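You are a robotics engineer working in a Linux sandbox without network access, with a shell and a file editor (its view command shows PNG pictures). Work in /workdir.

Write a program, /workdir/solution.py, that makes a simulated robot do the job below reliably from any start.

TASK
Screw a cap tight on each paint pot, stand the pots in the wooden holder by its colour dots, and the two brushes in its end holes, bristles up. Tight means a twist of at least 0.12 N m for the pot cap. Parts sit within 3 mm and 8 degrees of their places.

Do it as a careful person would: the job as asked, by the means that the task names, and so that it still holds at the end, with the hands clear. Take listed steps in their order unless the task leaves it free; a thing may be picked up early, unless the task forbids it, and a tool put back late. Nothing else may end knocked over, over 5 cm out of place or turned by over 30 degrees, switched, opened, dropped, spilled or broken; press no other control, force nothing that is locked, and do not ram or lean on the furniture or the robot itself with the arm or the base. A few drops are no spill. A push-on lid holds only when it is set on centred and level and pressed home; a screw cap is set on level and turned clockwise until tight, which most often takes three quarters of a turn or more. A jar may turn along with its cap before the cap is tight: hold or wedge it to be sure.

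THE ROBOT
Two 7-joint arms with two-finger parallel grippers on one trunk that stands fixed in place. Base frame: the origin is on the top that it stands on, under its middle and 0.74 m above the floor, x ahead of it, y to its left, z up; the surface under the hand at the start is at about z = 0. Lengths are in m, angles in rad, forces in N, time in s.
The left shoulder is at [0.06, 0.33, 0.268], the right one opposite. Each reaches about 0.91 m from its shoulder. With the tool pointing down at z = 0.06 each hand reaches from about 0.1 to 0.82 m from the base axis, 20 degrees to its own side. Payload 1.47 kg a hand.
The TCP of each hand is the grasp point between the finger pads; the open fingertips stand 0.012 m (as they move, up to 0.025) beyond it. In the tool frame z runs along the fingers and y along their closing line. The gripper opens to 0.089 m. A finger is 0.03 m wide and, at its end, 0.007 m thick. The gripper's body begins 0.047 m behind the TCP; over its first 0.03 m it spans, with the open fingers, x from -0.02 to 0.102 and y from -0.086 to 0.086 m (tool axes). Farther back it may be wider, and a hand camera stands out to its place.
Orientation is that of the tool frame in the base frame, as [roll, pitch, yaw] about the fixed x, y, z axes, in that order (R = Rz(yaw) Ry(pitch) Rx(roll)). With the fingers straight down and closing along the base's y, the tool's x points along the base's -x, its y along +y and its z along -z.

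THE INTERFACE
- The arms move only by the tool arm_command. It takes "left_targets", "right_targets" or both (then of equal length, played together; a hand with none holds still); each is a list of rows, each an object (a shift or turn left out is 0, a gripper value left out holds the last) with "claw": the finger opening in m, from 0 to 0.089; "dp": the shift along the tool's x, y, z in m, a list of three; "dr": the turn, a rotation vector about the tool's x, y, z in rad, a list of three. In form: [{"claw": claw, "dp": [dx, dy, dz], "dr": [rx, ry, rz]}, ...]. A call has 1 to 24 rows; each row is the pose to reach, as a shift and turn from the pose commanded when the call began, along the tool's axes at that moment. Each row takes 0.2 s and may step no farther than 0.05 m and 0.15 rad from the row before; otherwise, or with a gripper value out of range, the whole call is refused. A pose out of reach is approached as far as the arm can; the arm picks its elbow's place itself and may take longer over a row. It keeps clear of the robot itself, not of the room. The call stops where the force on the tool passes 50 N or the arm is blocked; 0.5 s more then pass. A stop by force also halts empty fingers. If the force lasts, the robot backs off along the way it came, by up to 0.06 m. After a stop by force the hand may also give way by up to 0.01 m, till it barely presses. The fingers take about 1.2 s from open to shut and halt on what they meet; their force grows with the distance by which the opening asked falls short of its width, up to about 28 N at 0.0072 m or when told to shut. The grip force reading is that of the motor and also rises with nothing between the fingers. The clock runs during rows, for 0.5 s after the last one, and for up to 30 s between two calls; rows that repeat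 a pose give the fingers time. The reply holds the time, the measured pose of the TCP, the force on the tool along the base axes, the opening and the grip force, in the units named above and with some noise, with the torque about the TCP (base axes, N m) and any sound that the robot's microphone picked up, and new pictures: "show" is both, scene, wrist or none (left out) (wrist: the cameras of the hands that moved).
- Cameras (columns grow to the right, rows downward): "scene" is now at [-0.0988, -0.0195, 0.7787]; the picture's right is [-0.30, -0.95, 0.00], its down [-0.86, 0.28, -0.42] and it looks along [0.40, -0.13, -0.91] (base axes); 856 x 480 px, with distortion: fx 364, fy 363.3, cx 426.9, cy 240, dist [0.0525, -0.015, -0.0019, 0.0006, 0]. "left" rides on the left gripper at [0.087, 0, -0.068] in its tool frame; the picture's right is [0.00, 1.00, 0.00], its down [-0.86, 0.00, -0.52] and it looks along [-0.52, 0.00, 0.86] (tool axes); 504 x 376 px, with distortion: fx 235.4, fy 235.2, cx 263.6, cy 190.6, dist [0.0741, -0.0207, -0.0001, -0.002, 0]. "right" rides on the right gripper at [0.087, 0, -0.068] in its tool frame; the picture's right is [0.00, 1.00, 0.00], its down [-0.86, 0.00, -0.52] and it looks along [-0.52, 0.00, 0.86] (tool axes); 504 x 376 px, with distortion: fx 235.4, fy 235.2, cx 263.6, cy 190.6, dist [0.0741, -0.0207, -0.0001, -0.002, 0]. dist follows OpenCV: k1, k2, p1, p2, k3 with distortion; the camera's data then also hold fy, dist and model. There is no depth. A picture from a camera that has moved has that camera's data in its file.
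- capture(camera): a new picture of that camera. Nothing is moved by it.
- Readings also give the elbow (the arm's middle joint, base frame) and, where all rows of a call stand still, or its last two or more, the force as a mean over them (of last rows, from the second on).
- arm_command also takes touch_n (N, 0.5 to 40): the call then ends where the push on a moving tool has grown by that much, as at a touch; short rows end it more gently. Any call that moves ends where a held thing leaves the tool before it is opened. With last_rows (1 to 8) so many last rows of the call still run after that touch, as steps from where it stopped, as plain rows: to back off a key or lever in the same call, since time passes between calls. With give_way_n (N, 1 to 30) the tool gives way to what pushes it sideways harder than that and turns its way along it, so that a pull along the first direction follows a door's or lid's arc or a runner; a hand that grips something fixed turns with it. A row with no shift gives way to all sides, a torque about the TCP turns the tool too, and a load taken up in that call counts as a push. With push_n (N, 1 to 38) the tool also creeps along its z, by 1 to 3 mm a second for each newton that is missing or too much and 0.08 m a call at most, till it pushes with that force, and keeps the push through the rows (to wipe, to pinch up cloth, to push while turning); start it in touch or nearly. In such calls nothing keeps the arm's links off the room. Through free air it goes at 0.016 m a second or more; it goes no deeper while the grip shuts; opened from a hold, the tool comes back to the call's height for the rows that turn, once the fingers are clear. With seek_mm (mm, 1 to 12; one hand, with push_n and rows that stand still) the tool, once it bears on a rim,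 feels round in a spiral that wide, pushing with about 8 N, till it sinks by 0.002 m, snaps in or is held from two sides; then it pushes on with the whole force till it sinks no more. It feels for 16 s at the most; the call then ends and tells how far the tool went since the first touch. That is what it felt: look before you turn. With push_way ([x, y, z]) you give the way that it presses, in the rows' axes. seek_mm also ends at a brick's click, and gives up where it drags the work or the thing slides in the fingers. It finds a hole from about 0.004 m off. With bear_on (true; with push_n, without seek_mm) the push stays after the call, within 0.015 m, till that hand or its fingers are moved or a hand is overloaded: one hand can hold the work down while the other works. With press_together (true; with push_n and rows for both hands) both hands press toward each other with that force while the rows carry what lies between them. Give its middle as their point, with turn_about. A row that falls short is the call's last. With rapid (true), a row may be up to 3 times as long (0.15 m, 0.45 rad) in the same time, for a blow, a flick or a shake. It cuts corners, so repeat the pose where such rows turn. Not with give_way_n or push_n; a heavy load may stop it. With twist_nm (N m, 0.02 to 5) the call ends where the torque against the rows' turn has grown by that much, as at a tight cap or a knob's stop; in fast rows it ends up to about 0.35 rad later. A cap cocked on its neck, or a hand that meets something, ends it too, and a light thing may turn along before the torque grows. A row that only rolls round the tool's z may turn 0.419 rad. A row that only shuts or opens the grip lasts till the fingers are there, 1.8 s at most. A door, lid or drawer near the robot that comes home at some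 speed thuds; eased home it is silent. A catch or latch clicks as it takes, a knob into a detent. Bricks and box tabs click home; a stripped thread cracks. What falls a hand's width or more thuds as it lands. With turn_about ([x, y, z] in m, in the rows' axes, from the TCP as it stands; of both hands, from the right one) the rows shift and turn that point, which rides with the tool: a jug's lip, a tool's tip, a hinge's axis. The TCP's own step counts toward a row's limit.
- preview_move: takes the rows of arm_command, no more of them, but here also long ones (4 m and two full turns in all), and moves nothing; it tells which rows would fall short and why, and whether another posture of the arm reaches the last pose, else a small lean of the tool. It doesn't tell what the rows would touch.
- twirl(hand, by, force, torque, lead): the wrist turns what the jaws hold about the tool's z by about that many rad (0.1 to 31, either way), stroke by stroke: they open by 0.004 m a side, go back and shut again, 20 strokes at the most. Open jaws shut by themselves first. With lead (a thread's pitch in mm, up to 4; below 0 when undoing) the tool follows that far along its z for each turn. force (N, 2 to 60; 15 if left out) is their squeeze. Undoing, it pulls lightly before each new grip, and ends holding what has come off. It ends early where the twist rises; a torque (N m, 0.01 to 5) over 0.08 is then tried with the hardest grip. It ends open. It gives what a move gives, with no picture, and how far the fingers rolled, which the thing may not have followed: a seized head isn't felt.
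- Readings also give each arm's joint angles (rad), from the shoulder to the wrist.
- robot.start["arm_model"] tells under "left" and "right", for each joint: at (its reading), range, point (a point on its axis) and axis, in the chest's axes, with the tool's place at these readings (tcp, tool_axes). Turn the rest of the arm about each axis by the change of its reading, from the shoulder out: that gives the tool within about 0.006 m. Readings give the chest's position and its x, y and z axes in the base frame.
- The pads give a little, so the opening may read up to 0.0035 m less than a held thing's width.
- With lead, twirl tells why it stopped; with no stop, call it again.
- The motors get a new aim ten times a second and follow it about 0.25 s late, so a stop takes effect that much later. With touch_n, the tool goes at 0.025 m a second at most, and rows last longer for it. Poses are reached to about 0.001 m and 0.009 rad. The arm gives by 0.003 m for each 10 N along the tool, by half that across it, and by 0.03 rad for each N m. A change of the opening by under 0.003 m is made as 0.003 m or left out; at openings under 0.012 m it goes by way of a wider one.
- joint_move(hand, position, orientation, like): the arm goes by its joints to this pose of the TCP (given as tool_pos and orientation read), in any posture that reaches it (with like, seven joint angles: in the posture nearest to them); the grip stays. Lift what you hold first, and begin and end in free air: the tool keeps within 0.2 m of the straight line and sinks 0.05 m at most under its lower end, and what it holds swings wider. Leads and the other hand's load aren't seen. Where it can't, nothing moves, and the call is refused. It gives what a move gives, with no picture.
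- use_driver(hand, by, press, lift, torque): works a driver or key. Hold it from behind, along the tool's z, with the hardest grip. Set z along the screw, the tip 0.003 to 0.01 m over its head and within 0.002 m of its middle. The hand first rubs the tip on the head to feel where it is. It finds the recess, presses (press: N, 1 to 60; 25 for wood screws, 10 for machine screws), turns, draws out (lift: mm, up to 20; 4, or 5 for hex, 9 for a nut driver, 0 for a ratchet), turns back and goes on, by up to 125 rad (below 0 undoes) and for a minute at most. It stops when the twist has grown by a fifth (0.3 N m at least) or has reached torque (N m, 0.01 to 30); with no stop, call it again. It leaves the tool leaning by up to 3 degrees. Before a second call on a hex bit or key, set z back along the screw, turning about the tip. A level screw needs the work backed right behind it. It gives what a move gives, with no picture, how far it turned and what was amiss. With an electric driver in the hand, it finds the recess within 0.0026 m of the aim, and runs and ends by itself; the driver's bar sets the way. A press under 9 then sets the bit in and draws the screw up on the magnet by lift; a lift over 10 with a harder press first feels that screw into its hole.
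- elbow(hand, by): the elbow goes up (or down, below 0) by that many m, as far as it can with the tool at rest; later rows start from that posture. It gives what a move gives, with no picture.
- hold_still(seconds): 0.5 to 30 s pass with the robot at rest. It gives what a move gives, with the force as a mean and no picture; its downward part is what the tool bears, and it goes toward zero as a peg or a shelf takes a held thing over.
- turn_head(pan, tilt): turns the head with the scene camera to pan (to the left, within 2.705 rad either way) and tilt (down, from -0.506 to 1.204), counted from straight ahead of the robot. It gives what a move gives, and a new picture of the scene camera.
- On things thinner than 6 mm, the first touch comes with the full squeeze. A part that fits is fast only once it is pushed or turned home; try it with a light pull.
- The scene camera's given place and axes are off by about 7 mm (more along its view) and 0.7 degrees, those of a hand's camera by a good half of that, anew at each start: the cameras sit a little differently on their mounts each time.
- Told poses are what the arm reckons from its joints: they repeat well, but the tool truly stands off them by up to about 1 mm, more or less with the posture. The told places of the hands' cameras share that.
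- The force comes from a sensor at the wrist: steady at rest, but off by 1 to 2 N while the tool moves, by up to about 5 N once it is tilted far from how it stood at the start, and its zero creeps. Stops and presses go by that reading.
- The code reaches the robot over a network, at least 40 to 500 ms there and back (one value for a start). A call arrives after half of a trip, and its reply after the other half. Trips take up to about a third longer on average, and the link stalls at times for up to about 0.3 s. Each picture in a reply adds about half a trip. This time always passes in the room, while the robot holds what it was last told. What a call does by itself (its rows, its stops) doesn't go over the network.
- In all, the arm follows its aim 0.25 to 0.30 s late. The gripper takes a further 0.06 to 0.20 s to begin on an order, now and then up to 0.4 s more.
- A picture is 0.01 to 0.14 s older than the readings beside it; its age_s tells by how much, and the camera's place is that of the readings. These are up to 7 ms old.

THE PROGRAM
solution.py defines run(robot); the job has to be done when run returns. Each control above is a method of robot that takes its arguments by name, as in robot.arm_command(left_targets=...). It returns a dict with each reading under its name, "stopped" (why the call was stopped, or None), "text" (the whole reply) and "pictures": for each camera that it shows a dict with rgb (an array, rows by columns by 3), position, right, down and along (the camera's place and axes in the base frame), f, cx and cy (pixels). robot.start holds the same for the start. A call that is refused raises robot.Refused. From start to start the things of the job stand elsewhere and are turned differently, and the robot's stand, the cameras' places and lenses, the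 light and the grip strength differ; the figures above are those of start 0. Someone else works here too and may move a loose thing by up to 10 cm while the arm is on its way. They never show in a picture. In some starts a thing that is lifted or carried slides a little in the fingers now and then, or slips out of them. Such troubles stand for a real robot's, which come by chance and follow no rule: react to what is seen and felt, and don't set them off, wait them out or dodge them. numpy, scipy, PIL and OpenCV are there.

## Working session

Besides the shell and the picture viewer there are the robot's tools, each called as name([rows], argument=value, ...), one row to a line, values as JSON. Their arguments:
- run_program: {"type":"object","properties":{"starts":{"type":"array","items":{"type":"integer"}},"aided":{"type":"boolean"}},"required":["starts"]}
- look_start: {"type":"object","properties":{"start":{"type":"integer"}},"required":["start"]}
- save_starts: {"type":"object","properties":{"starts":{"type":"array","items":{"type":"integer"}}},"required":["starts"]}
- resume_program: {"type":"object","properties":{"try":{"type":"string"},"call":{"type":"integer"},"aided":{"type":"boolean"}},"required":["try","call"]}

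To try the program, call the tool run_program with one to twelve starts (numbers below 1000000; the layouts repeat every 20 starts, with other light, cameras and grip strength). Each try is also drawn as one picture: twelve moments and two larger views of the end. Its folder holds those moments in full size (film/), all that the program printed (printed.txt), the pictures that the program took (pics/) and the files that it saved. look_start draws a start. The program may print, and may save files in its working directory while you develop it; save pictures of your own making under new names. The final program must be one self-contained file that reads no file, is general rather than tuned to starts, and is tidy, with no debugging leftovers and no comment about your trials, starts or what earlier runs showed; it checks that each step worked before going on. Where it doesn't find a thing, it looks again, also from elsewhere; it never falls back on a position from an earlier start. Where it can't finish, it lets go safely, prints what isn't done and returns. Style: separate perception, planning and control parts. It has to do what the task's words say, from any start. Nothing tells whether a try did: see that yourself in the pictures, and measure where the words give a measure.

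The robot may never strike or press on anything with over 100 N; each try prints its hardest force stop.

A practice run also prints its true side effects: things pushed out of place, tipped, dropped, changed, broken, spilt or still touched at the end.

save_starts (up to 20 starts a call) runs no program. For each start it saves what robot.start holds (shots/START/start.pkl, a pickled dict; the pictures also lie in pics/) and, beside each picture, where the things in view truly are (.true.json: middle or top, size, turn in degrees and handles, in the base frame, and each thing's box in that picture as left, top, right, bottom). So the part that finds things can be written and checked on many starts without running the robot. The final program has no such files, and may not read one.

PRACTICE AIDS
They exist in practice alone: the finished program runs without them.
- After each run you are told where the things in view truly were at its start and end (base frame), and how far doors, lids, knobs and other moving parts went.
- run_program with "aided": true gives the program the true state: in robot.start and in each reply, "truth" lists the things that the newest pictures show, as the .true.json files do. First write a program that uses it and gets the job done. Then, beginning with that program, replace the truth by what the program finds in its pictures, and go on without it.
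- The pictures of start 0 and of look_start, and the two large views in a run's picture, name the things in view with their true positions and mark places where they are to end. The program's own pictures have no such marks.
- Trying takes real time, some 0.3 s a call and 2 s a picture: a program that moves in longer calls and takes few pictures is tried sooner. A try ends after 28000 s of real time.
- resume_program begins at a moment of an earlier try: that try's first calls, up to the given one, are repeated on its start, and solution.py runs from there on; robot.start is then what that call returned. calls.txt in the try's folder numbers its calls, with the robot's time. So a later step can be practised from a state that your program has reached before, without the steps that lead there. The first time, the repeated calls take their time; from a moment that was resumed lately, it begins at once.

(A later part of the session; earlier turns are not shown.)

View /workdir/m1.png

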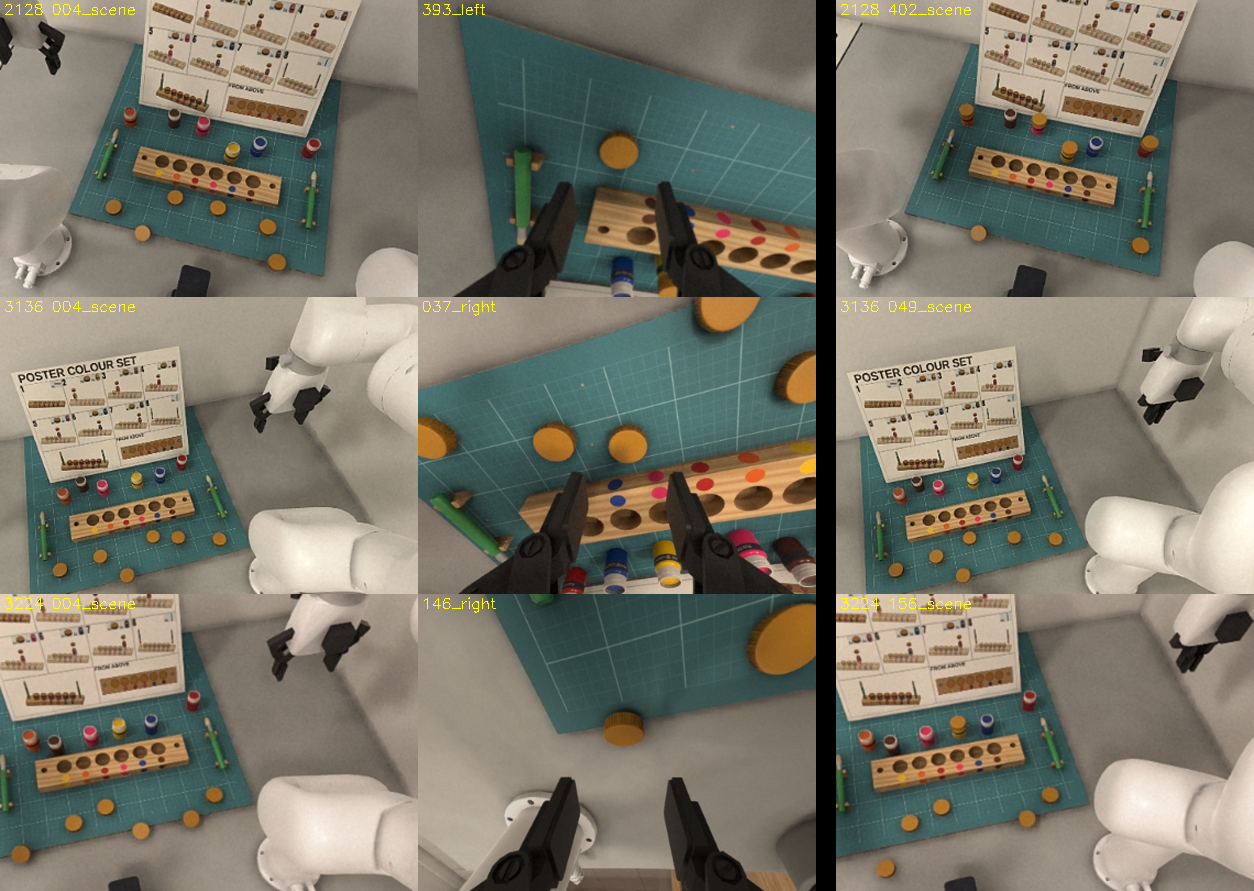

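View /workdir/m2.png

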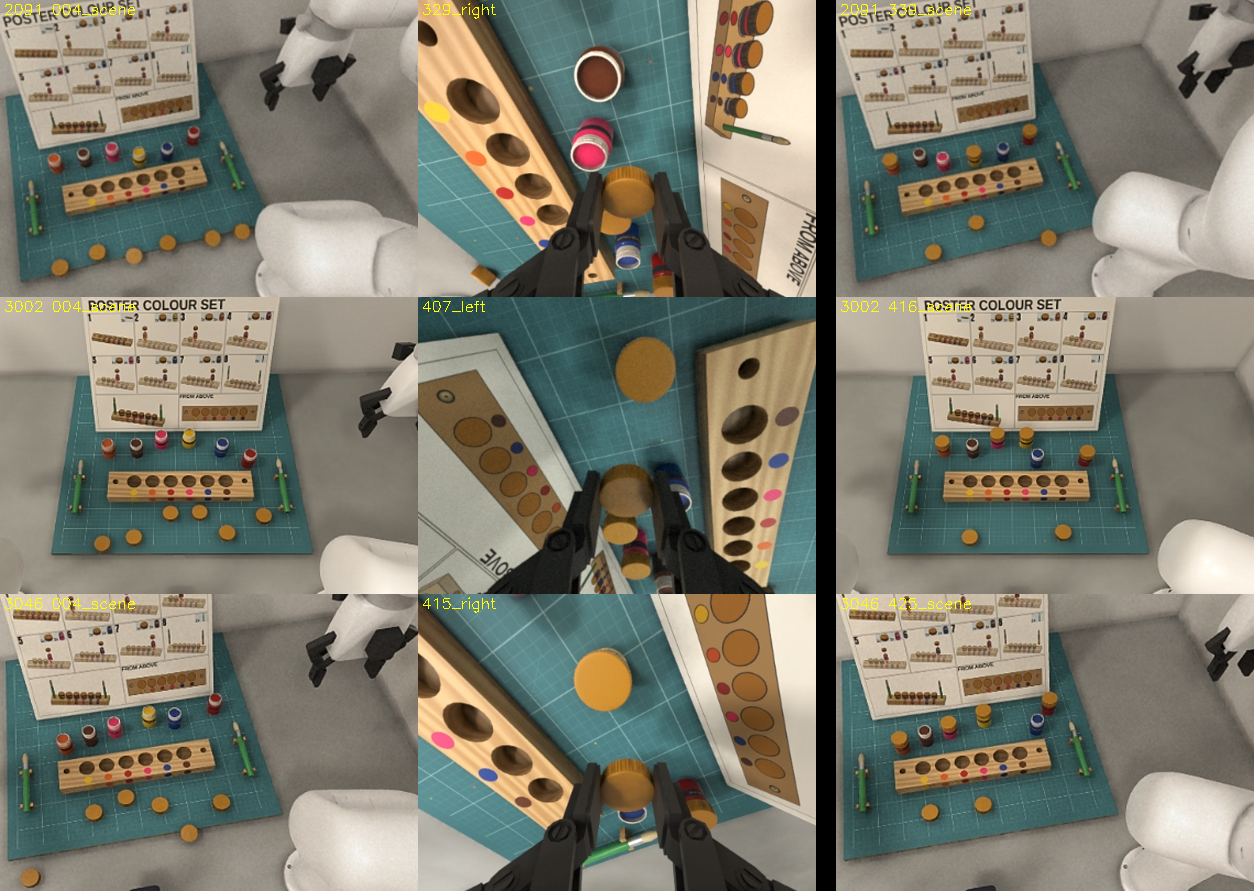

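```bash
cd /workdir && cmp solution.py final_040.py && cmp solution.py runs/042_start3224/solution.py && echo "same as tested"; python3 lint.py; grep -nE "^import|^from" solution.py; echo "--- suspicious words:"; grep -nEi "\bopen\(\"|pickle|imread|imwrite|truth|debug|todo:|layout|\bstart [0-9]|earlier run|sleep" solution.py | cut -c1-140; echo "--- prints:"; grep -n "print(" solution.py | cut -c1-140; sed -n 1,30p solution.py; for r in 040 042; do cat runs/${r}_*/printed.txt; done | grep -E "setback|done" | sed -E 's/.*: //; s/(red|yellow|blue|pink) //; s/(left|right) //' | sort | uniq -c
```

```text
same as tested
undefined []
unused []
attrs? []
long []
10:import copy
11:import itertools
12:import math
13:from collections import Counter, defaultdict
14:from contextlib import suppress
15:from dataclasses import dataclass, field, replace
16:from enum import IntEnum
17:from functools import cache, partial
19:import cv2
20:import numpy as np
21:from scipy.optimize import linear_sum_assignment
22:from scipy.spatial.transform import Rotation
--- suspicious words:
--- prints:
2229:                    print(step)
2232:                print(f"setback while trying to {step}: {setback}")
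2296:            print(f"the hands could not be parked: {setback}")
2298:        print("not done: " + "; ".join(left) if left else "all done")
"""Paint set: cap the six pots, stand them in the holder by colour, stand the brushes in its end holes.

Parts of this file:
  geometry    small helpers and the sizes of the kit and of the hand
  perception  pictures -> places of the mat, holder, pots, caps and brushes
  planning    arm kinematics, clearances, choice of hand, grasp and path
  control     motion of one arm; the skills; the job
Lengths are in m, angles in rad, all in the robot's base frame unless said otherwise.
"""
import copy
import itertools
import math
from collections import Counter, defaultdict
from contextlib import suppress
from dataclasses import dataclass, field, replace
from enum import IntEnum
from functools import cache, partial

import cv2
import numpy as np
from scipy.optimize import linear_sum_assignment
from scipy.spatial.transform import Rotation

# ======================================================================================
# Geometry
# ======================================================================================

X, Y, UP = np.eye(3)

MAT_TOP = 0.009
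     24 all done
      1 the cap does not go home
      4 the fingers shut to 0.0000 m, not on what was meant
      3 the pot is not where it was
      2 the pot slipped out of the fingers
      1 there is no clear path
```

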